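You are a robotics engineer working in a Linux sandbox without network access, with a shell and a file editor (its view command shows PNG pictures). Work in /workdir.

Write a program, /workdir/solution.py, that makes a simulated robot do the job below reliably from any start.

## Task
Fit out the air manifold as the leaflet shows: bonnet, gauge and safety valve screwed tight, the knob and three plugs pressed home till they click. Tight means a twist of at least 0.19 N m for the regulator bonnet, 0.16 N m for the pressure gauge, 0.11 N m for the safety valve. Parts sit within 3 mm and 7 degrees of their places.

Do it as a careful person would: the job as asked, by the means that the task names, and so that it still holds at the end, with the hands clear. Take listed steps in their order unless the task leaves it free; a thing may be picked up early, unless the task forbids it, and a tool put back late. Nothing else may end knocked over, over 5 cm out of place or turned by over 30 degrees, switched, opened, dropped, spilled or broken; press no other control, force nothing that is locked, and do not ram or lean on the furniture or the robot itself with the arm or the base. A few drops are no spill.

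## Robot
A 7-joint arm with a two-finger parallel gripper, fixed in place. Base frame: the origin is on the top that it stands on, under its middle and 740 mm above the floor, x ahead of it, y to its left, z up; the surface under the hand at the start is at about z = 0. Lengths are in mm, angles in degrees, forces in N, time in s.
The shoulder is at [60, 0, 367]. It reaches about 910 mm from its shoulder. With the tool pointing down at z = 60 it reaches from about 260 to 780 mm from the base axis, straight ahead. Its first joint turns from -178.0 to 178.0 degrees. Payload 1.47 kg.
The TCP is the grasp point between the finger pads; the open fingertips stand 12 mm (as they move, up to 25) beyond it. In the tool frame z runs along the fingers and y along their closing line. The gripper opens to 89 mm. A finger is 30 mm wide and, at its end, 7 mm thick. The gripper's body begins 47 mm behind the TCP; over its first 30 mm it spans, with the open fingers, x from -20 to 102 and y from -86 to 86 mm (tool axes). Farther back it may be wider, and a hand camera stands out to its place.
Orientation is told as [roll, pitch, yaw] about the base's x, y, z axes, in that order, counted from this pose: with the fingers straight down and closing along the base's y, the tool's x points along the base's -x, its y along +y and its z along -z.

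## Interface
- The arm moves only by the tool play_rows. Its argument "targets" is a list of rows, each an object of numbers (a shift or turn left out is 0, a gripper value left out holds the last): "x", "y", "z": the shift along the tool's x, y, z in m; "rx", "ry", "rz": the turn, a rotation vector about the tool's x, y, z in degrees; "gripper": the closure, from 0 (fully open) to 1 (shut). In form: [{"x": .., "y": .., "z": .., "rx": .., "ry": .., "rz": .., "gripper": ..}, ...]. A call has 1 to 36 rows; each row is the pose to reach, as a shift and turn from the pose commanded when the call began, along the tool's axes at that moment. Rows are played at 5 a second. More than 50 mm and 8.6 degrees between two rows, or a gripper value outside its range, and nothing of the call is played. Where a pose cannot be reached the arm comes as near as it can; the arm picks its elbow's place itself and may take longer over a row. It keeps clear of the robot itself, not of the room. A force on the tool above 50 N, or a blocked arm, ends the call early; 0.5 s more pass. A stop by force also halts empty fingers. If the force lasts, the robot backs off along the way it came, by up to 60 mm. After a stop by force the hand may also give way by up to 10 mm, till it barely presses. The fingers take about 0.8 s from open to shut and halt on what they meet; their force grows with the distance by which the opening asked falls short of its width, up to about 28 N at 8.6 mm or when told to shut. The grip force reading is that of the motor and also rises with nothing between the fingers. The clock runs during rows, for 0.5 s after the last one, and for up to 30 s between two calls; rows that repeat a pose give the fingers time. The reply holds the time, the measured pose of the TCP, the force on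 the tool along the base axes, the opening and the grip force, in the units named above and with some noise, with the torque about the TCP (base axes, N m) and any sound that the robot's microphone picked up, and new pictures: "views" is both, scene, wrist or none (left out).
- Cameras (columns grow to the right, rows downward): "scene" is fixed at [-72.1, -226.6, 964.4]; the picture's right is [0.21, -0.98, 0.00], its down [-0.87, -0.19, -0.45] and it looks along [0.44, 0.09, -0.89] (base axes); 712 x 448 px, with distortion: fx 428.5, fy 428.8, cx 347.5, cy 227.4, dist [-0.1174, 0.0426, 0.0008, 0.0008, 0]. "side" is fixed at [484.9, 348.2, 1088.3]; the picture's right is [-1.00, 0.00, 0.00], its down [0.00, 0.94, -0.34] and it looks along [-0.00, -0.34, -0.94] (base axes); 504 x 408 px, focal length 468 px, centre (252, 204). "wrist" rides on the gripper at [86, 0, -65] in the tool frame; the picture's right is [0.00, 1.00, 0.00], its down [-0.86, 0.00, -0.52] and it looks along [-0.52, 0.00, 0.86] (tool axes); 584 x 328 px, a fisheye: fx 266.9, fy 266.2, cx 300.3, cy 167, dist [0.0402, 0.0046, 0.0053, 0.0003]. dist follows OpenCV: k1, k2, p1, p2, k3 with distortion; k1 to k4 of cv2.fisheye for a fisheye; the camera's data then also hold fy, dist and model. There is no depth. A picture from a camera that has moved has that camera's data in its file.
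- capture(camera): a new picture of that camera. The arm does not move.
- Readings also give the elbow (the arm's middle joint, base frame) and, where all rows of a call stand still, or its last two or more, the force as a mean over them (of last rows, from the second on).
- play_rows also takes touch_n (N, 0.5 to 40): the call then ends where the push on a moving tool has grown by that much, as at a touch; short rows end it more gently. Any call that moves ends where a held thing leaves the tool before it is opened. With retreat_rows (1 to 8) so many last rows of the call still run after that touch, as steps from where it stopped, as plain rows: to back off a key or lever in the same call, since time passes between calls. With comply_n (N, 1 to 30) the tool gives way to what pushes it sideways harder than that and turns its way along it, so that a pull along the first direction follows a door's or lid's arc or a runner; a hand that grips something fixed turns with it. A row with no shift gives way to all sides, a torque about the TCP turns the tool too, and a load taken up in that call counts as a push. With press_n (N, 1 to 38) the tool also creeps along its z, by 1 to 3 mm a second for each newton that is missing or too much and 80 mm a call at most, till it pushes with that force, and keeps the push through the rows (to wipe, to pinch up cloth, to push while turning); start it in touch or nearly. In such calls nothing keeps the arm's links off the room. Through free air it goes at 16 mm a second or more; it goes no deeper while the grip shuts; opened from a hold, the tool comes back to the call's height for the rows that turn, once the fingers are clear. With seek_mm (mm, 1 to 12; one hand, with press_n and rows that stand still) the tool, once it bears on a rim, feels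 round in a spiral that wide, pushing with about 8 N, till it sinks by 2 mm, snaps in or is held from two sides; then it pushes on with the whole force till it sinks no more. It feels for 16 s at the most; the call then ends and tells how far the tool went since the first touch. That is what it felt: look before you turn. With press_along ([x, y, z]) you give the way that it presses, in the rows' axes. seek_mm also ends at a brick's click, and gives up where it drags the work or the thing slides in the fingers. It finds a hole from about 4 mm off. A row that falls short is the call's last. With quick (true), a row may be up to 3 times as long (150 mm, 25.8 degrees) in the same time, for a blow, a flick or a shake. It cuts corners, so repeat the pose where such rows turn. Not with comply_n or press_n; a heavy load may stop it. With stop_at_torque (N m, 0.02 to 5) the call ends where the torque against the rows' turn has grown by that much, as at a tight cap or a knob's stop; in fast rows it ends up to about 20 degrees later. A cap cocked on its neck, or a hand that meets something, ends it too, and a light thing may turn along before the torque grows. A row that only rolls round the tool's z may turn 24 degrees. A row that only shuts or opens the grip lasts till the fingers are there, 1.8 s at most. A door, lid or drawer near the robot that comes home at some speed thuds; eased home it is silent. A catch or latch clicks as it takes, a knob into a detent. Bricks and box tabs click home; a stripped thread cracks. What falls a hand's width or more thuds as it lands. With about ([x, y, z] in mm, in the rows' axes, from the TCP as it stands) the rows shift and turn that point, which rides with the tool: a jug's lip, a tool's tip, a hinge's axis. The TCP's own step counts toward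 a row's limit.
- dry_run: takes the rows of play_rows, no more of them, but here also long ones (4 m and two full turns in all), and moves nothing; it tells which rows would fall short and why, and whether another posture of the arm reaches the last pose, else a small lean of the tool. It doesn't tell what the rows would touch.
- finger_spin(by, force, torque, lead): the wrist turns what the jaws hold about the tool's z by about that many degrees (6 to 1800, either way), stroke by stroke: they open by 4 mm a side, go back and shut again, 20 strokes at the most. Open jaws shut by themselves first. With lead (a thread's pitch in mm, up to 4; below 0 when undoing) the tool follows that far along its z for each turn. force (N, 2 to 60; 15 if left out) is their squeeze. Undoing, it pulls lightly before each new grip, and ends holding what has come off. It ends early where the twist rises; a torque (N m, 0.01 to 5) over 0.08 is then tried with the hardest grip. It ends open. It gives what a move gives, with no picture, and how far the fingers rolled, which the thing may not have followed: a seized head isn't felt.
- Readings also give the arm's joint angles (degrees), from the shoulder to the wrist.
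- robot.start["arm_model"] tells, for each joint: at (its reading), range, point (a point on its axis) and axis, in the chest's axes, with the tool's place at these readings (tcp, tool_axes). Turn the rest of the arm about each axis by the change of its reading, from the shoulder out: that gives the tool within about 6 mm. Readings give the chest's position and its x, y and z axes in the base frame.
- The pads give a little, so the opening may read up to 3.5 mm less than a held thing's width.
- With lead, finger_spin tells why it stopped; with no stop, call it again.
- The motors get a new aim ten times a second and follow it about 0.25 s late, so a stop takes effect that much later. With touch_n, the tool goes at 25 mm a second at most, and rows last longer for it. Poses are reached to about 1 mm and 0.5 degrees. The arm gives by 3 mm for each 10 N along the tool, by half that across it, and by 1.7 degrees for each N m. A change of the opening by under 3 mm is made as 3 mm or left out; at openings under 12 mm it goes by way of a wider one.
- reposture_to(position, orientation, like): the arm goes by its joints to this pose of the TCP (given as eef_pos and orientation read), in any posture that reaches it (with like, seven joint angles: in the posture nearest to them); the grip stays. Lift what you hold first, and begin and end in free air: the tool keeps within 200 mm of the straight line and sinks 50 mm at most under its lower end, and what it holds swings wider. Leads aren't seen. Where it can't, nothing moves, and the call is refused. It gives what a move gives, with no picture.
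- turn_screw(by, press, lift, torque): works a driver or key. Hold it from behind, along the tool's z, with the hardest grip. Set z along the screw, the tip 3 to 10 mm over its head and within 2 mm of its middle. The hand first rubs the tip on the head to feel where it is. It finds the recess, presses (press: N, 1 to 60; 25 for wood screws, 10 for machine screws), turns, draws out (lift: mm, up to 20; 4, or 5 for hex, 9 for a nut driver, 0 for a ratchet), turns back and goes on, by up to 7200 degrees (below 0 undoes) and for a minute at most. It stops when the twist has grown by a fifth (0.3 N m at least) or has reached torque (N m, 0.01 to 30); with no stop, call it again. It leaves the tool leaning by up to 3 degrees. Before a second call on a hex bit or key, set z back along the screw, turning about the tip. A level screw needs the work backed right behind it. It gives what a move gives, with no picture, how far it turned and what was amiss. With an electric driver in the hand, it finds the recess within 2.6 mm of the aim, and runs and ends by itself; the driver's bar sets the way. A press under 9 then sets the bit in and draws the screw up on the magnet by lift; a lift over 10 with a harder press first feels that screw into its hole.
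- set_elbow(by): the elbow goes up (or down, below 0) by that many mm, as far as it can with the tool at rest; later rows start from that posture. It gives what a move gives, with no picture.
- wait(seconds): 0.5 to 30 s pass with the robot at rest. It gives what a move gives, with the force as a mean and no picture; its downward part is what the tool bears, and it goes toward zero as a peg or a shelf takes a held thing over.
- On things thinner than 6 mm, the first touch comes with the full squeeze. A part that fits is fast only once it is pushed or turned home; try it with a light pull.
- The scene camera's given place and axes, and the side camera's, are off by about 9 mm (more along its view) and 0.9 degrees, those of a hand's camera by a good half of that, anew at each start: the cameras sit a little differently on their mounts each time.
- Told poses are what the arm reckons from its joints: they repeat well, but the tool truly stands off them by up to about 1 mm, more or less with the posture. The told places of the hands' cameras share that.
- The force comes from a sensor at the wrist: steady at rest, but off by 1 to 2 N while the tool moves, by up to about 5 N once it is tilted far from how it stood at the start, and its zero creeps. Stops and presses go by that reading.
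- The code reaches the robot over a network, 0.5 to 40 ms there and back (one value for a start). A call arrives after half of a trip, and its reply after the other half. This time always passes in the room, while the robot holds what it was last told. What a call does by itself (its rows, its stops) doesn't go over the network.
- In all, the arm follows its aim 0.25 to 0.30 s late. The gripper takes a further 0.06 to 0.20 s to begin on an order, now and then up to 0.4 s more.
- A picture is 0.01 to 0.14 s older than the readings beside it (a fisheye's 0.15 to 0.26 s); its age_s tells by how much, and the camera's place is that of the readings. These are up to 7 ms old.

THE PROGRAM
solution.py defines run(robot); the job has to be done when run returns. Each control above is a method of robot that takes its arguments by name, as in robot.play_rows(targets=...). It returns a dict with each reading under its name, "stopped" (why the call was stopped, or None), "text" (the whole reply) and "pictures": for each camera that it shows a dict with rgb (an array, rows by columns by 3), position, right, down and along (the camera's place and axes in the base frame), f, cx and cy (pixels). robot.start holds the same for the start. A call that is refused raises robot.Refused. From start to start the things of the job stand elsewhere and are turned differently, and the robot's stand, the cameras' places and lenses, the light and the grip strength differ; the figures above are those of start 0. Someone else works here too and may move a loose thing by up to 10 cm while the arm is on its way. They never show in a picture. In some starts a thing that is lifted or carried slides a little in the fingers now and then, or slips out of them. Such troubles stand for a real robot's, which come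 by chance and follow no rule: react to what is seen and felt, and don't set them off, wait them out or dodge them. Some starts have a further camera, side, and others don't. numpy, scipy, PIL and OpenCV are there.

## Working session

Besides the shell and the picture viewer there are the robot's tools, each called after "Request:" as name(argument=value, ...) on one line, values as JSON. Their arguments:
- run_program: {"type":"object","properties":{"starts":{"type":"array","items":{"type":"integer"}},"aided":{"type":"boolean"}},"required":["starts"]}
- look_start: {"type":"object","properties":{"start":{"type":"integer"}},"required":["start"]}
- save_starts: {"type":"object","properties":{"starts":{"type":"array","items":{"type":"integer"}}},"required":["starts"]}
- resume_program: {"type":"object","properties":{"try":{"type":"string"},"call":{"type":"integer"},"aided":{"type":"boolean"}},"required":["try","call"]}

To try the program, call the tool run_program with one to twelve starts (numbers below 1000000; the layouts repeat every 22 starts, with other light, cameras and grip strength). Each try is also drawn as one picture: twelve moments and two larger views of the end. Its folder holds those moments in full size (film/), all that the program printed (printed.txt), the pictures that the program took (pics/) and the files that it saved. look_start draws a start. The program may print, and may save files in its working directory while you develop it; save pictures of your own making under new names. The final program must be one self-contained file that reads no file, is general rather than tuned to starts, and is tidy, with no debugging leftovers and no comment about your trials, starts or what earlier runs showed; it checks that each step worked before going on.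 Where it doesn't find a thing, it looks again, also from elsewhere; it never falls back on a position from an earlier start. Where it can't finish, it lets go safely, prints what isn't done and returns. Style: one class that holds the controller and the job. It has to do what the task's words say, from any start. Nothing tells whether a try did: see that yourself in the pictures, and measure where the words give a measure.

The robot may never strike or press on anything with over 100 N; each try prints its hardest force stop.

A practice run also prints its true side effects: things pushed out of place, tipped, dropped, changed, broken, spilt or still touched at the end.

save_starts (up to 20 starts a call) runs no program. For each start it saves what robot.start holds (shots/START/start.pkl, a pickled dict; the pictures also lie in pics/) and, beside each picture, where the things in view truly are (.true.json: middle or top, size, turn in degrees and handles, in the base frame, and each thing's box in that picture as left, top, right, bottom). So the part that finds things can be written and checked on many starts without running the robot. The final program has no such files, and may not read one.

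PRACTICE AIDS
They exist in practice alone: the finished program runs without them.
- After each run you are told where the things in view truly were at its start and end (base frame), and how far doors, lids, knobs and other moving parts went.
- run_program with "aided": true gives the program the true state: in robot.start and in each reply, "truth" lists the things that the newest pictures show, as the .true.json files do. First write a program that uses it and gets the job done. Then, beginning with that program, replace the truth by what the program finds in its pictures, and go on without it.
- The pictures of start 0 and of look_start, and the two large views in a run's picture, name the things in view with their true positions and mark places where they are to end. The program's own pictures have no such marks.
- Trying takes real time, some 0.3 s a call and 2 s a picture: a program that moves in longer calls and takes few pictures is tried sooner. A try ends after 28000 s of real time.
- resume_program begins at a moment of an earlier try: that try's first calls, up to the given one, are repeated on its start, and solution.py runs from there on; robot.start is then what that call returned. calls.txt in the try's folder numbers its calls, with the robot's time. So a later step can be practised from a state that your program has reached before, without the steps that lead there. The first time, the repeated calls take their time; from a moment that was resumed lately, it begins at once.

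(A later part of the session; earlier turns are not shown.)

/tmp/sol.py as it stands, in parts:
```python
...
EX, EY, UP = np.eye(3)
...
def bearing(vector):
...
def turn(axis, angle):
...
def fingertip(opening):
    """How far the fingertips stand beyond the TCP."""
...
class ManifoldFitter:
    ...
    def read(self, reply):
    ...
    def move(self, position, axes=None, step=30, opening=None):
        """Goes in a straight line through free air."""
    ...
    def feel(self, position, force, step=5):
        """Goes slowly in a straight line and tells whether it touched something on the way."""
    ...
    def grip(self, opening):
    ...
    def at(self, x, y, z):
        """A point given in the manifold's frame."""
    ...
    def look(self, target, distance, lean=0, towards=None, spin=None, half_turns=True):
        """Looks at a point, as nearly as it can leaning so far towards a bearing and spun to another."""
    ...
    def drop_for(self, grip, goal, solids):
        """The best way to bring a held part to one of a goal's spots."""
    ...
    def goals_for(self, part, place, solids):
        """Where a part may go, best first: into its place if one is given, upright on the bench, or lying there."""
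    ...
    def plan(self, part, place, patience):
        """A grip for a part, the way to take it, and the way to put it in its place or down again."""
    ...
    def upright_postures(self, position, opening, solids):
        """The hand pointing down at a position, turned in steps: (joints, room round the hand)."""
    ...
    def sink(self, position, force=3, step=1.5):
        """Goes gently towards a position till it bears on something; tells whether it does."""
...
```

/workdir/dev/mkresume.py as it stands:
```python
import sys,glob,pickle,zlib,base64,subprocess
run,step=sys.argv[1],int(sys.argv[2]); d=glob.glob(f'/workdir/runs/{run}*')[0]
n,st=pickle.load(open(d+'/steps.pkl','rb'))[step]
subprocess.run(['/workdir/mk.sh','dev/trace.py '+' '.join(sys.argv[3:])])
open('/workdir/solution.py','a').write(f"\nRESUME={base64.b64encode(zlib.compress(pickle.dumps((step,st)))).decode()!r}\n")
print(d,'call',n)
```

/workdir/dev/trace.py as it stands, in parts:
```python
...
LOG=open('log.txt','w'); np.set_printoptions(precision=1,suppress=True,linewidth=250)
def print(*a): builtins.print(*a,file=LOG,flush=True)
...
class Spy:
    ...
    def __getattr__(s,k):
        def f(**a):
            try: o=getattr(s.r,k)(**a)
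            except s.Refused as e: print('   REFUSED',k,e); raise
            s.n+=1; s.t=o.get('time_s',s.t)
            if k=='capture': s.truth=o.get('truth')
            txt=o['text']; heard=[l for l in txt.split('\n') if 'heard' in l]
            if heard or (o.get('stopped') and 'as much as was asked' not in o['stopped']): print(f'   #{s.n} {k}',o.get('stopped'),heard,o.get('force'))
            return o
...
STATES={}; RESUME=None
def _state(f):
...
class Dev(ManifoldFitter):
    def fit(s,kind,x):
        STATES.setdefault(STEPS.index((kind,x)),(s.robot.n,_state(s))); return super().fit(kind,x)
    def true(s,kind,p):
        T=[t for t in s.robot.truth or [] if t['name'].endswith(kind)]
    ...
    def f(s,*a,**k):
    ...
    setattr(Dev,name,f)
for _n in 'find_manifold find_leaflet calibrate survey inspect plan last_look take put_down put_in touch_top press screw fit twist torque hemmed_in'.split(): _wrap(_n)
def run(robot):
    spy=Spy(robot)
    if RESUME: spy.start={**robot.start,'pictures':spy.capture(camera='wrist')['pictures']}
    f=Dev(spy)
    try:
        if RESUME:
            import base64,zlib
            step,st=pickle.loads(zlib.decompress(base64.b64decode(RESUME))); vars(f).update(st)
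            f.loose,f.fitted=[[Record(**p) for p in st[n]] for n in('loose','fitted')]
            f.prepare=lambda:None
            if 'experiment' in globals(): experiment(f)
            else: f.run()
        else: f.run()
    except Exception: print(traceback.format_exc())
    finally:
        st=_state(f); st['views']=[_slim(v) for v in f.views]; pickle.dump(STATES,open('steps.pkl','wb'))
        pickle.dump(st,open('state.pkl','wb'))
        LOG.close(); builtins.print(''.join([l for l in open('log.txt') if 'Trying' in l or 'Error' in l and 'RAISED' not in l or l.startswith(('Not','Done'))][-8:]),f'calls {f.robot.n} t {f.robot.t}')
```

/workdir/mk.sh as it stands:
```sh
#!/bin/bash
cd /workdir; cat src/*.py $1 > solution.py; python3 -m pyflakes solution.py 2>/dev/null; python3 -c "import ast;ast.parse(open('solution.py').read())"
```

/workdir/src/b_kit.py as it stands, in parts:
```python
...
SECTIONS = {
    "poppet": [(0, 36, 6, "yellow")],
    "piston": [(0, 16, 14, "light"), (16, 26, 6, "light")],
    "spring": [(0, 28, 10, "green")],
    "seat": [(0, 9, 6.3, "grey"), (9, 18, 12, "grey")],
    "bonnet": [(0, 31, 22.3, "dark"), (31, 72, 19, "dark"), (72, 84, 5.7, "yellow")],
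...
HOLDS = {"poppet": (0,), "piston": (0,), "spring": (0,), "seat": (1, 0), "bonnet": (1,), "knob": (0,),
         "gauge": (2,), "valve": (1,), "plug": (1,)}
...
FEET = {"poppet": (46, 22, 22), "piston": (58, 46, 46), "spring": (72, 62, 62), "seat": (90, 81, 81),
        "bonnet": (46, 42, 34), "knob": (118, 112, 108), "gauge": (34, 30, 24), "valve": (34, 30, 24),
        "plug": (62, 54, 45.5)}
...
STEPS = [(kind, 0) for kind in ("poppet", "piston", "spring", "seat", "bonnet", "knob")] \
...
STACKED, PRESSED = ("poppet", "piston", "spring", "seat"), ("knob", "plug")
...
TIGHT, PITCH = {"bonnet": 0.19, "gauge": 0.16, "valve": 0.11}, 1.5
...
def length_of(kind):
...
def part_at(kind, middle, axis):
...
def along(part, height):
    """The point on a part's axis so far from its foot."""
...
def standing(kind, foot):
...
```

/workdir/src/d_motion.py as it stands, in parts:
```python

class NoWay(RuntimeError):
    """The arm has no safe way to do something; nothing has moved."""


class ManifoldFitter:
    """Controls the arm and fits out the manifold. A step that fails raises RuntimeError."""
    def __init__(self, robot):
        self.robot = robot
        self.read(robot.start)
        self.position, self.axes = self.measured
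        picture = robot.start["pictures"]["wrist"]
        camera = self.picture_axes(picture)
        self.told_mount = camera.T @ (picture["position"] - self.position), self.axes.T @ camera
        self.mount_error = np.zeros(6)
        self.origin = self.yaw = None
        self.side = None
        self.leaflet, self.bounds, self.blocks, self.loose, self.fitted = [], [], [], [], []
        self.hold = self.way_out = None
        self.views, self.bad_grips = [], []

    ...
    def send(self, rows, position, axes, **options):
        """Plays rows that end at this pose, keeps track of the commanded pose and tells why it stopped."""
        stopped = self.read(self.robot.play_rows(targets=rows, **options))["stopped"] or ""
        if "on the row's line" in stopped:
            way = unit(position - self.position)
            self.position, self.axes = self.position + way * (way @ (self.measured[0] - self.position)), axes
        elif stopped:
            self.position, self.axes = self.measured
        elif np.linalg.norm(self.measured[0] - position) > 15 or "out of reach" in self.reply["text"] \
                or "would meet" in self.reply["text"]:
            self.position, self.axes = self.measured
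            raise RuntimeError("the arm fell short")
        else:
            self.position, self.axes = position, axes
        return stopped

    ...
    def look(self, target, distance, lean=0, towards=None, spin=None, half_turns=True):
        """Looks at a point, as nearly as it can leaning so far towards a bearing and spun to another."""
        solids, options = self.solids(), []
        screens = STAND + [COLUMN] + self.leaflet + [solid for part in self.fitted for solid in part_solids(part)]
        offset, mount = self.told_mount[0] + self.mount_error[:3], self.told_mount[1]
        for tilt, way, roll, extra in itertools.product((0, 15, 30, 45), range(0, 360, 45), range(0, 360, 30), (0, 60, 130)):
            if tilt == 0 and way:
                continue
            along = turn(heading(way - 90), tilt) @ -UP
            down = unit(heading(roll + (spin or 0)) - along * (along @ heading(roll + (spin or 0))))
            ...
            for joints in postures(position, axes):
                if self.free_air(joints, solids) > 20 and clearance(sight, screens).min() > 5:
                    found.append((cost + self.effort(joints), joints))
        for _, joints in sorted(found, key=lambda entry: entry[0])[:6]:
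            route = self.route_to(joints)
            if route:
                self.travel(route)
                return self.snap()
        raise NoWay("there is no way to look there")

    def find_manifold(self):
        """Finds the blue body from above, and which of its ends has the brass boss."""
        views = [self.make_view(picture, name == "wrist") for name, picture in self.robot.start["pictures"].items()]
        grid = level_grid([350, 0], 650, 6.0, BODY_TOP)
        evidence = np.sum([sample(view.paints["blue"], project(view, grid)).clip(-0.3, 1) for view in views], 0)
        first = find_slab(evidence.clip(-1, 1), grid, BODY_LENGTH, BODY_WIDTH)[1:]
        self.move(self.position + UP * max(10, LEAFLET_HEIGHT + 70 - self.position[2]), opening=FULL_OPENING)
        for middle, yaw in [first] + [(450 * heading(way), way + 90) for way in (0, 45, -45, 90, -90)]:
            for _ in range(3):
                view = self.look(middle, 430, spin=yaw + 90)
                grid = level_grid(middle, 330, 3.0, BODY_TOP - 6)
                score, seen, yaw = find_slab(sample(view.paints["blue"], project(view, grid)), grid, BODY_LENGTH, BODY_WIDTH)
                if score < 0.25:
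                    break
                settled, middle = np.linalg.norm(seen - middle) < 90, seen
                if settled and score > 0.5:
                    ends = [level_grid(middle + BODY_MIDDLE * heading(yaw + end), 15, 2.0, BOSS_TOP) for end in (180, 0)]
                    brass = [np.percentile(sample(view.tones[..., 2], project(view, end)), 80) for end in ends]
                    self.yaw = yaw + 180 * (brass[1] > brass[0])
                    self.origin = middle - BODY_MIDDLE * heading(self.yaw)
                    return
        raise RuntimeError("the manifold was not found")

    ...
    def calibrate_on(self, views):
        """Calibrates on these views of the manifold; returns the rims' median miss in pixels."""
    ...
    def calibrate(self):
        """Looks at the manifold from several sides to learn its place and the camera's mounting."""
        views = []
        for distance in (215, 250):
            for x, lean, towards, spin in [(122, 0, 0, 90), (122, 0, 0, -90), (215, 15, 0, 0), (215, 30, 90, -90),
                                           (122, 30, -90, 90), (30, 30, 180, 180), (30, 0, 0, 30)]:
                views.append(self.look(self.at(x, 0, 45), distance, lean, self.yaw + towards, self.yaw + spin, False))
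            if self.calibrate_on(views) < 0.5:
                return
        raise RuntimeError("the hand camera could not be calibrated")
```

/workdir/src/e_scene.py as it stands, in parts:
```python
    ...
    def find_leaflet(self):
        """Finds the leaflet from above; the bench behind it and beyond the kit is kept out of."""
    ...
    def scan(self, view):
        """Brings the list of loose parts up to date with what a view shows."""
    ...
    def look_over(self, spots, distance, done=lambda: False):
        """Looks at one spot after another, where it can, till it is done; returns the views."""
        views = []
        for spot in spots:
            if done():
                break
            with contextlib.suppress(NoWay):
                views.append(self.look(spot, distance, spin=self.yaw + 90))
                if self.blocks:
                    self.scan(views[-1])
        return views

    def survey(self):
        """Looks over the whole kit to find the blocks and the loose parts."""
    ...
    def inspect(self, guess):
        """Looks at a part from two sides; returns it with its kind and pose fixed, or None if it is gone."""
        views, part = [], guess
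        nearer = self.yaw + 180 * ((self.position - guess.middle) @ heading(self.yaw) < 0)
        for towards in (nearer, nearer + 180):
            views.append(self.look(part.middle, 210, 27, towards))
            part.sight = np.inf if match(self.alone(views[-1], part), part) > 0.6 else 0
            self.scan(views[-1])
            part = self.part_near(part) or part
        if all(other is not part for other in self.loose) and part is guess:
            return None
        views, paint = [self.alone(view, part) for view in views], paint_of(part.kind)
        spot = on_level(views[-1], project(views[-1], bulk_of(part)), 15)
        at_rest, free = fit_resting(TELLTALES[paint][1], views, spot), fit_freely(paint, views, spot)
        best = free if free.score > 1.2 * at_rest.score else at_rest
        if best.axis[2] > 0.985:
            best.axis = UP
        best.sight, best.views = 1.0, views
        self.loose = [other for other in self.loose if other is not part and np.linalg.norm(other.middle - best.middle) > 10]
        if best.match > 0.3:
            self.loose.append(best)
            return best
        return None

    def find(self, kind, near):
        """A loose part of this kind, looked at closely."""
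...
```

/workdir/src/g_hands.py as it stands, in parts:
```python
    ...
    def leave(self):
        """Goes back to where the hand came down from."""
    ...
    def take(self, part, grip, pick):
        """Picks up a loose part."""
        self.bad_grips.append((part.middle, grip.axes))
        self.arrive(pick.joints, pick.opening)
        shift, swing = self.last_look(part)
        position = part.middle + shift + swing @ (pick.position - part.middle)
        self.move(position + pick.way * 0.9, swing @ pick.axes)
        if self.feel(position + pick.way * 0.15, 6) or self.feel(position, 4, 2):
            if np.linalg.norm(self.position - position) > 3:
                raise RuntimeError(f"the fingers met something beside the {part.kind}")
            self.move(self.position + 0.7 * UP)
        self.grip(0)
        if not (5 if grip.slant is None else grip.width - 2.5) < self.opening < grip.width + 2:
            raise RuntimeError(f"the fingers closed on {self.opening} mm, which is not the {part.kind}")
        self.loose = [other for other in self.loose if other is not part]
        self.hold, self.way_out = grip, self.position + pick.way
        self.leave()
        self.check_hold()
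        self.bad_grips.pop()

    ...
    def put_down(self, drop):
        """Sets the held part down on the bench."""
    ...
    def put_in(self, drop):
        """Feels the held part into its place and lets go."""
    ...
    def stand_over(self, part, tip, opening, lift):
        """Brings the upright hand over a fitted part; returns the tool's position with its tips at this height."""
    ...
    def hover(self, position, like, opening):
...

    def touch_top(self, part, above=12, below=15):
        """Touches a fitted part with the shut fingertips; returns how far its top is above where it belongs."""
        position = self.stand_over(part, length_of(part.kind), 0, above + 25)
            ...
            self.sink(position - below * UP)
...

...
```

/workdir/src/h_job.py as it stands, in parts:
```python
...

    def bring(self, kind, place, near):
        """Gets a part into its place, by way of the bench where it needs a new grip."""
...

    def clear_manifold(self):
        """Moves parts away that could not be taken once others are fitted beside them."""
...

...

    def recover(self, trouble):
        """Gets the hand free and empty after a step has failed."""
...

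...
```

```bash
cd /workdir; cut -c1-200 runs/020_start0/log.txt | grep -v 'twist('
```

```text
[ 524.8 -109.7  109.5] [ 42.5  41.3 -56.6 123.2  52.2  44.2 122.5] (172.0, 77.0)
0 j7 124.7 [0.13, 0.12, 0.11] grip 27.2 37.3 (169.0, 77.0)
1 j7 127.6 [0.19, 0.18, 0.17] grip 27.0 37.3 (166.0, 77.0)
2 j7 130.0 [0.2, 0.19, 0.19] grip 26.6 37.3 (165.0, 76.0)
3 j7 132.6 [0.25, 0.24, 0.22] grip 26.8 37.3 (162.0, 76.0)
4 j7 135.5 [0.24, 0.26, 0.25] grip 27.0 37.3 (159.0, 76.0)
5 j7 138.4 [0.35, 0.31, 0.28] grip 26.9 37.3 (156.0, 76.0)
6 j7 140.9 [0.32, 0.31, 0.29] grip 26.9 37.3 (153.0, 76.0)
7 j7 143.8 [0.31, 0.31, 0.29] grip 27.5 37.3 (150.0, 76.0)
8 j7 146.2 [0.6, 0.57, 0.6] grip 27.6 37.3 (149.0, 76.0)
9 j7 148.7 [0.77, 0.79, 0.72] grip 28.0 37.3 (149.0, 76.0)
10 j7 151.8 [0.48, 0.51, 0.4] grip 28.4 37.5 (149.0, 76.0)
11 j7 154.5 [0.49, 0.45, 0.46] grip 28.0 37.5 (149.0, 76.0)
12 j7 157.4 [0.42, 0.41, 0.43] grip 28.3 38.0 (149.0, 76.0)
13 j7 160.4 [0.36, 0.32, 0.32] grip 27.0 38.0 (149.0, 76.0)
#76-79 t566 torque() -> 0.03
open (149.0, 76.0) 0.03
#82-85 t573 torque() -> 0.01
skirt [ 524.8 -109.7   79.3] 44.9 (149.0, 76.0) 0.01
0 j7 51.6 [0.31, 0.3, 0.31] grip 27.6 44.9 (149.0, 76.0)
1 j7 54.3 [0.22, 0.19, 0.21] grip 26.1 44.4 (149.0, 76.0)
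2 j7 57.3 [0.11, 0.1, 0.11] grip 25.7 43.9 (149.0, 76.0)
3 j7 59.9 [0.13, 0.11, 0.12] grip 24.4 43.7 (149.0, 76.0)
4 j7 62.0 [0.62, 0.57, 0.57] grip 25.0 43.7 (149.0, 76.0)
5 j7 64.4 [0.62, 0.61, 0.63] grip 25.7 43.9 (149.0, 76.0)
6 j7 67.1 [0.55, 0.55, 0.5] grip 26.6 44.4 (149.0, 76.0)
7 j7 70.0 [0.46, 0.46, 0.47] grip 27.5 44.9 (149.0, 76.0)
8 j7 73.0 [0.48, 0.45, 0.42] grip 27.9 44.9 (149.0, 76.0)
9 j7 75.7 [0.39, 0.39, 0.39] grip 27.1 44.9 (149.0, 76.0)
10 j7 78.5 [0.34, 0.33, 0.33] grip 27.2 44.9 (149.0, 76.0)
11 j7 81.1 [0.25, 0.24, 0.24] grip 26.9 44.4 (149.0, 76.0)
#146-149 t626 torque() -> 0.61
0.6066666666666667 (149.0, 76.0)
#152-155 t631 torque() -> 0.02
open (149.0, 76.0) 0.02
```

```bash
cd /workdir; cat > dev/x1.py <<'E'
def experiment(f):
    R=f.robot
    def tr(k='knob'):
        R.capture(camera='wrist'); t=[t for t in R.truth if k in t['name']]
        return (t[0]['centre'],t[0]['tilt']) if t else None
    print(f.position,f.opening,tr())
    for i in range(10):
        hit=f.feel(f.position-1.0*UP,6,1); print(hit,f.measured[0],f.read(R.wait(seconds=0.5))['force'],tr())
        if hit: break
    f.grip(53); print('open',tr()); f.move(f.position+40*UP); f.grip(0)
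    f.sink(f.position-40*UP); print('tip',f.measured[0][2]-fingertip(0),tr())
    for F in (8,14,20,26,32,38):
        hit=f.feel(f.position-12*UP,6,1); print(hit,'tip',f.measured[0][2]-fingertip(0),f.read(R.wait(seconds=0.5))['force'],tr())
    f.move(f.position+20*UP,step=5);f.sink(f.position-40*UP); print('tip',f.measured[0][2]-fingertip(0),tr())
E
python3 dev/mkresume.py 019 4 dev/x1.py
```

```text
/workdir/runs/019_start0 call 1
```

Request:
resume_program(try="019_start0", call=695, aided=true)

```text
start 0: the program ran to its end; ended at 916 s after 61 calls; force stops 0; side effects: am knob is still touched; picture: runs/021_start0/film.png
truly, at the start (base frame, mm): valve poppet middle [406.0, -177.0, 18.0], turned -11.0 degrees; nylon piston middle [567.0, 6.0, 13.0], turned -9.0 degrees; coil spring middle [568.0, 90.0, 14.0], turned -77.0 degrees; spring seat middle [720.0, -205.0, 9.0], turned -56.0 degrees; regulator bonnet middle [842.0, -142.0, 21.0], turned -124.0 degrees; regulator knob middle [431.0, -48.0, 10.0], turned -147.0 degrees; pressure gauge middle [644.0, -153.0, 21.0], turned -179.0 degrees; safety valve middle [306.0, -55.0, 11.0], turned 162.0 degrees; blanking plug middle [194.0, -32.0, 9.0], turned -152.0 degrees; blanking plug middle [64.0, -251.0, 9.0], turned 57.0 degrees; blanking plug middle [227.0, -300.0, 9.0], turned -51.0 degrees; drilled block middle [550.0, -230.0, 9.0], turned 180.0 degrees; plug block middle [270.0, -230.0, 12.0], turned 180.0 degrees; leaflet middle [368.0, -449.0, 133.0], turned 176.0 degrees
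truly, at the end (base frame, mm): regulator bonnet middle [525.0, -110.0, 76.0], turned 155.0 degrees; regulator knob middle [525.0, -110.0, 116.0], turned 122.0 degrees; pressure gauge middle [644.0, -153.0, 21.0], turned -179.0 degrees; safety valve middle [419.0, 120.0, 12.0], turned 91.0 degrees; blanking plug middle [194.0, -32.0, 9.0], turned -152.0 degrees; blanking plug middle [64.0, -251.0, 9.0], turned 57.0 degrees; blanking plug middle [227.0, -300.0, 9.0], turned -51.0 degrees; drilled block middle [550.0, -230.0, 9.0], turned 180.0 degrees; plug block middle [270.0, -230.0, 12.0], turned 180.0 degrees; leaflet middle [368.0, -449.0, 133.0], turned 176.0 degrees
 calls 61 t 915.9
```

```bash
cd /workdir; cut -c1-200 runs/021_start0/log.txt | grep -v 'twist('
```

```text
[ 524.9 -109.9  136. ] 38.0 ([525.0, -110.0, 117.0], 0)
False [ 525.  -110.1  135.3] [0.6, 0.4, 0.5] ([525.0, -110.0, 116.0], 0)
False [ 525.  -110.1  135.2] [0.3, 0.4, 2.3] ([525.0, -110.0, 116.0], 0)
False [ 525.2 -110.2  135.2] [-1.0, 0.9, 4.7] ([525.0, -110.0, 116.0], 0)
False [ 525.3 -110.1  135.1] [-2.3, 1.1, 7.0] ([525.0, -110.0, 116.0], 0)
False [ 525.4 -110.1  135.1] [-3.5, 1.5, 9.1] ([526.0, -110.0, 116.0], 0)
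False [ 525.4 -110.1  135. ] [-4.7, 1.6, 11.4] ([526.0, -110.0, 116.0], 0)
False [ 525.4 -110.1  135. ] [-5.8, 1.9, 13.6] ([526.0, -110.0, 116.0], 0)
False [ 525.5 -110.1  135. ] [-7.0, 2.2, 15.8] ([526.0, -110.0, 116.0], 0)
False [ 525.5 -110.1  134.9] [-8.2, 2.4, 17.9] ([526.0, -110.0, 116.0], 0)
False [ 525.4 -110.   134.9] [-7.1, 2.8, 19.1] ([526.0, -110.0, 116.0], 0)
open ([525.0, -110.0, 116.0], 0)
tip 126.48717726237646 ([525.0, -110.0, 116.0], 0)
True tip 126.48717726237646 [0.1, 0.5, 0.6] ([525.0, -110.0, 116.0], 0)
True tip 126.48717726237646 [0.5, 0.4, 0.1] ([525.0, -110.0, 116.0], 0)
True tip 126.48717726237646 [0.4, 0.3, 0.5] ([525.0, -110.0, 116.0], 0)
True tip 126.48717726237646 [0.6, 0.4, 0.4] ([525.0, -110.0, 116.0], 0)
True tip 126.48717726237646 [0.2, 0.4, 0.6] ([525.0, -110.0, 116.0], 0)
True tip 126.48717726237646 [0.1, 0.3, 0.6] ([525.0, -110.0, 116.0], 0)
tip 126.48717726237646 ([525.0, -110.0, 116.0], 0)
```

```bash
cd /workdir; cat > dev/x1.py <<'E'
def experiment(f):
    R=f.robot
    def tr(k='knob'):
        R.capture(camera='wrist'); t=[t for t in R.truth if k in t['name']]
        return (t[0]['centre'],t[0]['tilt'],t[0]['yaw']) if t else None
    for i in range(16):
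        f.move(f.position-1.0*UP); print(f.measured[0][2]-fingertip(0),f.reply['force'])
        if f.reply['force'][2]>42: break
    print(f.reply['text'],tr())
    f.move(f.position+40*UP,step=5)
    f.move(f.position+60*UP); f.grip(89)
    for s in (0,120): f.look(f.at(0,0,110),130,45,s)
E
python3 dev/mkresume.py 019 4 dev/x1.py; tail -1 runs/021_start0/calls.txt
```

```text
/workdir/runs/019_start0 call 1
756 915.9 s capture
```

Request:
resume_program(try="021_start0", call=756, aided=true)

```text
start 0: the program ran to its end; ended at 943 s after 28 calls; force stops 0; side effects: none; picture: runs/022_start0/film.png
truly, at the start (base frame, mm): valve poppet middle [406.0, -177.0, 18.0], turned -11.0 degrees; nylon piston middle [567.0, 6.0, 13.0], turned -9.0 degrees; coil spring middle [568.0, 90.0, 14.0], turned -77.0 degrees; spring seat middle [720.0, -205.0, 9.0], turned -56.0 degrees; regulator bonnet middle [842.0, -142.0, 21.0], turned -124.0 degrees; regulator knob middle [431.0, -48.0, 10.0], turned -147.0 degrees; pressure gauge middle [644.0, -153.0, 21.0], turned -179.0 degrees; safety valve middle [306.0, -55.0, 11.0], turned 162.0 degrees; blanking plug middle [194.0, -32.0, 9.0], turned -152.0 degrees; blanking plug middle [64.0, -251.0, 9.0], turned 57.0 degrees; blanking plug middle [227.0, -300.0, 9.0], turned -51.0 degrees; drilled block middle [550.0, -230.0, 9.0], turned 180.0 degrees; plug block middle [270.0, -230.0, 12.0], turned 180.0 degrees; leaflet middle [368.0, -449.0, 133.0], turned 176.0 degrees
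truly, at the end (base frame, mm): regulator bonnet middle [525.0, -110.0, 76.0], turned 155.0 degrees; regulator knob middle [525.0, -110.0, 115.0], turned 122.0 degrees; pressure gauge middle [644.0, -153.0, 21.0], turned -179.0 degrees; safety valve middle [419.0, 120.0, 12.0], turned 91.0 degrees; blanking plug middle [194.0, -32.0, 9.0], turned -152.0 degrees; blanking plug middle [64.0, -251.0, 9.0], turned 57.0 degrees; blanking plug middle [227.0, -300.0, 9.0], turned -51.0 degrees; drilled block middle [550.0, -230.0, 9.0], turned 180.0 degrees; plug block middle [270.0, -230.0, 12.0], turned 180.0 degrees; leaflet middle [368.0, -449.0, 133.0], turned 176.0 degrees
 calls 28 t 942.9
```

```bash
cd /workdir; cut -c1-200 runs/022_start0/log.txt | grep -v 'twist('; cat dev/e9.py | head -40
```

```text
126.28717726237647 [0.1, 0.7, 2.4]
126.28717726237647 [-1.2, 0.9, 4.8]
126.18717726237648 [-2.4, 1.2, 6.9]
126.18717726237648 [-3.5, 1.5, 9.1]
126.08717726237649 [-2.6, 1.8, 10.4]
126.08717726237649 [-5.6, 2.0, 13.4]
126.08717726237649 [-4.9, 2.3, 14.6]
125.98717726237646 [-5.8, 2.5, 16.6]
125.98717726237646 [-6.8, 2.8, 18.7]
   #11 play_rows None ['heard: snap'] [-5.7, 2.2, 19.7]
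125.48717726237646 [-5.7, 2.2, 19.7]
125.08717726237649 [-10.1, 2.9, 22.2]
125.08717726237649 [-11.2, 3.3, 24.3]
125.08717726237649 [-12.3, 3.5, 26.4]
125.08717726237649 [-11.4, 4.0, 27.5]
125.08717726237649 [-12.2, 4.1, 29.5]
125.08717726237649 [-13.4, 4.5, 31.7]
time_s: 928.4
eef_pos: [525.9, -110.0, 149.3]
orientation: [0.1, 0.0, -134.8]
force: [-13.4, 4.5, 31.7]
ft_torque: [0.01, 0.51, -0.01]
grip_width: 0.0
grip_force: 21.9
joint angles: [-13.8, 18.0, 0.5, 126.5, -0.3, 35.4, -58.2]
elbow: [196.0, -33.1, 630.0]
joints allow a turn about the tool's z of: [270.0, -160.0]
chest position: [-0.1, 0.1, 367.0]
chest axes: [[1.0, 0.0, 0.0006], [0.0, 1.0, -0.0001], [-0.0006, 0.0001, 1.0]] ([525.0, -110.0, 115.0], 0, 122.0)
def run(robot):
    b=B(robot)
    S=np.array([420.,40,0])
    def stage(c,yaw,w,wo,yaw2):
        b.go([b.p[0],b.p[1],160]); b.go([*c,160],Rd(yaw),g=G(wo)); b.go([*c,65],hold=1); b.go([*c,26.8],Rd(yaw),step=8,touch_n=5); b.go(g=1,tag='grip')
        b.go([*c,140]); b.go([*S[:2],140],Rd(yaw2)); b.go([*S[:2],34]); b.go([*S[:2],22],touch_n=2,step=4,tag='set'); b.go(g=G(w+16)); b.go([*S[:2],120])
    def tilted(c,down,elev,L,sA,w,P,ztop,name,deep):
        yaw=np.degrees(np.arctan2(down[1],down[0]))+180
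        R=Rd(yaw,50); a=-down*np.cos(np.radians(elev))+Z*np.sin(np.radians(elev))
        A=c-down*(sA-L/2); A[2]=1.5; p=A-25*R[:,2]+15*R[:,0]
        b.jump(p+[0,0,120],R); b.go(p+[0,0,15],g=G(w+16),hold=1); b.go(p,R,step=6,touch_n=5); b.go(g=1,tag='grip'); 
        tipT=b.R.T@(c-a*L/2-b.p); th=40-elev
        b.go(b.p+[0,0,140]); show(b,name)
        R2=Rd(90,-th); print('   AXIS',R2@R.T@a); q=np.array([*P,ztop])-R2@tipT
        b.jump(q+[0,0,90],R2); show(b,name); b.go(q+[0,0,8],R2,hold=1); b.go(q+[0,0,3],R2,hold=1); show(b,name)
        b.go(q-[0,0,deep],R2,touch_n=3,step=2,tag='touch'); print('   TIP',b.p+b.R@tipT); show(b,name)
        b.go(g=G(w+14)); show(b,name); b.go(b.p+[0,0,90]); show(b,name)
    stage(np.array([227,-300])-ax(45)[:2]*8,225,18,30,270)
    t=truth(b,'plug',S); print(t)
    tilted(np.array(t['centre']),ax(90),0,39,31,18,[310.3,-110.2],62,'blanking',16)
    b.jump([310,-110,200],Rd(180)); b.go([310.3,-110.2,135],Rd(180),g=1,hold=1)
    b.go([310.3,-110.2,100],touch_n=3,step=4,tag='top')
    for i in range(14):
        o=b.go(b.p-[0,0,1.5],hold=2,tag='push')
        if o['force'][2]>32: break
    b.go(b.p+[0,0,60]); show(b,'blanking')
    stage([288.9,-49.4],162,23,27,270)
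    t=truth(b,'valve',S); print(t)
    tilted(np.array(t['centre']),ax(90),-4,52,30,23,[395.3,-110.1],34,'safety',14)
    b.jump([400,-110,200],Rd(180)); b.go([395.3,-110.1,140],Rd(180),g=G(36),hold=1); show(b,'safety')
```

```bash
cd /workdir; python3 - <<'E'
def sub(p,*pairs):
    s=open(p).read()
    for a,b in pairs:
        assert s.count(a)==1,(p,a,s.count(a)); s=s.replace(a,b)
    open(p,'w').write(s)
open('dev/sub.py','w').write('''def sub(p,*pairs):
    p='/workdir/'+p; s=open(p).read()
    for a,b in pairs:
        assert s.count(a)==1,(p,a,s.count(a)); s=s.replace(a,b)
    open(p,'w').write(s)
def cut(p,a,b,new):
    p='/workdir/'+p; s=open(p).read(); i=s.index(a); j=s.index(b,i) if b else len(s)
    open(p,'w').write(s[:i]+new+s[j:])
''')
import sys; sys.path.insert(0,'dev')
from sub import *
sub('src/b_kit.py',('"bonnet": (46, 42, 34), "knob": (118, 112, 108)','"bonnet": (46, 39, 34.5), "knob": (118.5, 106.5, 105.3)'))
sub('src/d_motion.py',('''class NoWay(RuntimeError):
    """The arm has no safe way to do something; nothing has moved."""


''',''),
('''        stopped = self.read(self.robot.play_rows(targets=rows, **options))["stopped"] or ""
''','''        try:
            stopped = self.read(self.robot.play_rows(targets=rows, **options))["stopped"] or ""
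        except self.robot.Refused as refusal:
            raise RuntimeError(refusal) from refusal
'''),
('''"""Looks at a point, as nearly as it can leaning so far towards a bearing and spun to another."""''','''"""A view of a point, leaning about so far towards one bearing and spun to another; None if there is no way."""'''),
('''        raise NoWay("there is no way to look there")''','''        return None'''),
('''                view = self.look(middle, 430, spin=yaw + 90)
''','''                view = self.look(middle, 430, spin=yaw + 90)
                if not view:
                    break
'''),
('''            if self.calibrate_on(views) < 0.5:''','''            views = list(filter(None, views))
            if len(views) > 3 and self.calibrate_on(views) < 0.5:'''))
sub('src/e_scene.py',('''            with contextlib.suppress(NoWay):
                views.append(self.look(spot, distance, spin=self.yaw + 90))
                if self.blocks:
                    self.scan(views[-1])
''','''            view = self.look(spot, distance, spin=self.yaw + 90)
            if view:
                views.append(view)
                if self.blocks:
                    self.scan(view)
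'''),
('''            views.append(self.look(part.middle, 210, 27, towards))
''','''            views.append(self.look(part.middle, 210, 27, towards))
            if not views[-1]:
                self.loose = [other for other in self.loose if other is not part]
                return None
'''))
cut('src/g_hands.py','    def touch_top',None,'''    def touch_top(self, part):
        """Touches a fitted part with the shut fingertips; returns how far it stands above its home."""
        position = self.stand_over(part, length_of(part.kind), 0, 40)
        if not self.feel(position + (FEET[part.kind][1] - FEET[part.kind][2] + 3) * UP, 3, 4):
            self.sink(position - 6 * UP)
        return self.measured[0][2] - position[2]

    def press(self, part, force):
        """Presses the part under the shut fingertips; tells whether it has clicked home."""
        start = self.position
        self.feel(start - 35 * UP, force, 1)
        clicked = any(sound in self.reply["text"].partition("heard")[2] for sound in ("snap", "click"))
        self.move(start + 3 * UP, step=5)
        self.sink(start - 15 * UP)
        excess = self.measured[0][2] - fingertip(0) - along(part, length_of(part.kind))[2]
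        return -2.5 < excess < (2.5 if clicked or part.kind == "plug" else 0.6)

    def twist(self, angle, step=20, lead=PITCH, **options):
        """Turns the hand clockwise, following a thread; returns how far it turned and whether it was stopped."""
        start, axes = self.position, self.axes
        angles = np.linspace(0, angle, int(np.ceil(abs(angle) / step)) + 1)[1:]
        rows = [{"rz": float(part), "z": float(lead * part / 360000)} for part in angles]
        stopped = self.send(rows, start - lead * angle / 360 * UP, axes @ turn(UP, angle), **options)
        if stopped and "torque" not in stopped:
            raise RuntimeError(stopped)
        if stopped:
            angle = (bearing(axes[:, 0]) - bearing(self.axes[:, 0]) + 10) % 360 - 10
            self.position, self.axes = start - lead * angle / 360 * UP, axes @ turn(UP, angle)
        return angle, bool(stopped)

    def torque(self, count=3):
        """The twist on the tool against a clockwise turn, as the mean of a few readings."""
        return np.mean([self.read(self.robot.wait(seconds=0.5))["ft_torque"][2] for _ in range(count)])

    def screw(self, part, excess):
        """Screws in a part that stands so far above its home, stroke by stroke; returns the last twist."""
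        start, end, radius, _ = SECTIONS[part.kind][HOLDS[part.kind][0]]
        opening, wanted = 2 * radius + 10, 1.5 * TIGHT[part.kind]
        lowest = along(part, max(start + 4, end - 24)) + fingertip(2 * radius) * UP
        options = self.upright_postures(lowest, opening, self.solids(but=part))
        runs = itertools.groupby(options, lambda option: option[1] > 3.5)
        arc = max(([joints for joints, _ in run] for free, run in runs if free), key=len, default=[])[:55]
        if len(arc) < 5:
            raise RuntimeError(f"there is no room to turn the {part.kind}")
        span, needed = arc[-1][6] - arc[0][6], max(0, excess) / PITCH * 360
        self.hover(lowest + (length_of(part.kind) - start + 25) * UP, arc[0], opening)
        if self.feel(lowest + max(0, excess) * UP, 5):
            raise RuntimeError(f"the fingers met something beside the {part.kind}")
        zero, stroke, seated, twists = self.torque(), None, False, [0]
        while needed > -720 and twists[-1] < wanted and len(twists) < 60:
            if stroke is None:
                self.grip(0)
                if abs(self.opening - 2 * radius) > 4:
                    raise RuntimeError(f"the {part.kind} is not between the fingers")
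                stroke = 0
            if seated:
                angle = self.twist(4)[0]
                twists.append(self.torque(3 if twists[-1] > wanted / 2 else 1) - zero)
                seated = len(twists) < 5 or max(twists[-4:]) > 0.06
            elif needed > 270:
                angle, seated = self.twist(min(span - stroke, needed - 240), stop_at_torque=0.09)
            else:
                angle, seated = self.twist(span - stroke, 8, stop_at_torque=0.07)
            needed, stroke = needed - angle, stroke + angle
            if span - stroke < 4 and twists[-1] < wanted:
                self.grip(opening)
                self.twist(-stroke, lead=0)
                self.move(lowest + max(0, needed) / 360 * PITCH * UP)
                stroke = None
        self.grip(opening)
        return max(twists[-8:])
''')
cut('src/h_job.py','    def bring','    def clear_manifold','''    def bring(self, kind, x):
        """Gets a part into its place, by way of the bench where it needs a new grip."""
        for count in range(1, 7):
            part = self.find(kind, self.position)
            grip, pick, drop = self.plan(part, self.at(x, 0, 0), 100 * count)
            self.take(part, grip, pick)
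            if drop.final:
                break
            self.put_down(drop)
        else:
            raise RuntimeError(f"the {kind} could not be stood up")
        try:
            self.put_in(drop)
        finally:
            if not self.hold:
                self.fitted.append(standing(kind, self.at(x, 0, FEET[kind][2])))

    def secure(self, part):
        """Checks by touch that the part which was put in last is in its place, and makes it fast."""
        missed, entered, home = FEET[part.kind]
        excess = self.touch_top(part)
        if not -2.5 < excess < entered - home + min(2.5, 0.6 * (missed - entered)):
            self.fitted.pop()
            raise RuntimeError(f"the {part.kind} is not in its place")
        if part.kind in PRESSED and not (self.press(part, 35) or self.press(part, 40)):
            raise RuntimeError(f"the {part.kind} does not click home")
        self.leave()
        if part.kind in TIGHT:
            twist = self.screw(part, excess)
            self.leave()
            if twist < 1.15 * TIGHT[part.kind] or abs(self.touch_top(part)) > 1.5:
                raise RuntimeError(f"the {part.kind} is not screwed tight")
            self.leave()
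        self.done += 1

''')
cut('src/h_job.py','    def recover',None,'''    def free_hand(self):
        """Gets the hand clear and empty after a step has failed."""
        if self.opening < 5:
            self.hold = None
        elif not self.hold and self.reply["grip_force"] > 8:
            self.grip(self.opening + 9)
        self.leave()
        if self.hold:
            held, solids = self.hold.held, self.solids()
            part = part_at(held.kind, self.position + self.axes @ held.middle, self.axes @ held.axis)
            drops = (self.drop_for(self.hold, goal, solids) for goal in self.goals_for(part, None, solids))
            self.put_down(next(filter(None, drops), None) or self.way_back)

    def recover(self, trouble):
        """Frees the hand; the top of an open stack is to be checked again."""
        print(f"Trying again: {trouble}.")
        for _ in range(3):
            with contextlib.suppress(RuntimeError):
                self.free_hand()
                break
        self.done = min(self.done, len(self.fitted))
        if 0 < self.done == len(self.fitted) <= len(STACKED):
            self.done -= 1

    def prepare(self):
        self.find_manifold()
        self.find_leaflet()
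        self.calibrate()
        self.survey()
        self.clear_manifold()

    def assemble(self):
        """Works through the leaflet's steps, trying each one again where it fails."""
        failures = [0] * len(STEPS)
        while self.done < len(STEPS):
            step = self.done
            try:
                if step < len(self.fitted):
                    self.secure(self.fitted[step])
                else:
                    if failures[step] % 3 == 2:
                        self.survey()
                    self.bring(*STEPS[step])
            except RuntimeError as trouble:
                self.recover(trouble)
                failures[step] += 1
                if failures[step] > 8:
                    raise

    def run(self):
        try:
            self.prepare()
            self.assemble()
            print("Done: the manifold is fitted out.")
        except RuntimeError as trouble:
            print(f"Not done: {', '.join(kind for kind, _ in STEPS[self.done:])} ({trouble}).")
        with contextlib.suppress(RuntimeError):
            if self.hold:
                self.feel(self.position * [1, 1, 0], 4, 10)
                self.grip(self.opening + 12)
            self.move(self.position + 60 * UP)


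def run(robot):
    ManifoldFitter(robot).run()
''')
sub('src/d_motion.py',('''        self.hold = self.way_out = None
''','''        self.done = 0
        self.hold = self.way_out = self.way_back = None
'''))
sub('src/g_hands.py',('''        self.hold, self.way_out = grip, self.position + pick.way
''','''        self.hold, self.way_out = grip, self.position + pick.way
        self.way_back = Record(**vars(pick), part=part)
'''))
sub('dev/trace.py',('''    def fit(s,kind,x):
        STATES.setdefault(STEPS.index((kind,x)),(s.robot.n,_state(s))); return super().fit(kind,x)
''','''    def bring(s,kind,x):
        STATES.setdefault(STEPS.index((kind,x)),(s.robot.n,_state(s))); return super().bring(kind,x)
    def twist(s,*a,**k):
        r=super().twist(*a,**k)
        if r[0]>0: LOG.write('%.0f%s '%(r[0],'!'*r[1]))
        return r
    def torque(s,*a):
        r=super().torque(*a); LOG.write('T%.2f '%r); return r
'''),("press screw fit twist torque hemmed_in","press screw bring secure hemmed_in"),
("            f.prepare=lambda:None\n","            f.prepare=lambda:None; f.done=step\n"),
("and 'as much as was asked' not in o['stopped'])","and 'as much as was asked' not in o['stopped'] and 'amount asked' not in o['stopped'])"))
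E
python3 dev/mkresume.py 019 4
```

```text
/workdir/runs/019_start0 call 1
```

Request:
resume_program(try="017_start0", call=260, aided=true)

```text
start 0: the program ran to its end; ended at 3756 s after 3100 calls; force stops 0; side effects: none; picture: runs/023_start0/film.png
truly, at the start (base frame, mm): valve poppet middle [406.0, -177.0, 18.0], turned -11.0 degrees; nylon piston middle [567.0, 6.0, 13.0], turned -9.0 degrees; coil spring middle [568.0, 90.0, 14.0], turned -77.0 degrees; spring seat middle [720.0, -205.0, 9.0], turned -56.0 degrees; regulator bonnet middle [842.0, -142.0, 21.0], turned -124.0 degrees; regulator knob middle [431.0, -48.0, 10.0], turned -147.0 degrees; pressure gauge middle [644.0, -153.0, 21.0], turned -179.0 degrees; safety valve middle [306.0, -55.0, 11.0], turned 162.0 degrees; blanking plug middle [194.0, -32.0, 9.0], turned -152.0 degrees; blanking plug middle [64.0, -251.0, 9.0], turned 57.0 degrees; blanking plug middle [227.0, -300.0, 9.0], turned -51.0 degrees; drilled block middle [550.0, -230.0, 9.0], turned 180.0 degrees; plug block middle [270.0, -230.0, 12.0], turned 180.0 degrees; leaflet middle [368.0, -449.0, 133.0], turned 176.0 degrees
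truly, at the end (base frame, mm): nylon piston middle [525.0, -110.0, 59.0], turned -24.0 degrees; coil spring middle [525.0, -110.0, 76.0], turned -107.0 degrees; regulator bonnet middle [525.0, -110.0, 76.0], turned 91.0 degrees; regulator knob middle [525.0, -110.0, 115.0], turned -58.0 degrees; pressure gauge middle [455.0, -110.0, 45.0], turned 82.0 degrees; safety valve middle [395.0, -110.0, 50.0], turned -90.0 degrees; blanking plug middle [350.0, -110.0, 65.0], turned -105.0 degrees; blanking plug middle [310.0, -110.0, 69.0], turned -109.0 degrees; blanking plug middle [455.0, 119.0, 9.0], turned 30.0 degrees; drilled block middle [550.0, -230.0, 9.0], turned 180.0 degrees; plug block middle [270.0, -230.0, 12.0], turned 180.0 degrees
Trying again: the plug does not go in.
Trying again: the plug does not go in.
Trying again: the plug does not go in.
Trying again: the plug does not go in.
Trying again: the plug does not go in.
Trying again: the plug does not go in.
Trying again: the plug does not go in.
Not done: plug, plug (the plug does not go in).
 calls 3100 t 3755.6
```

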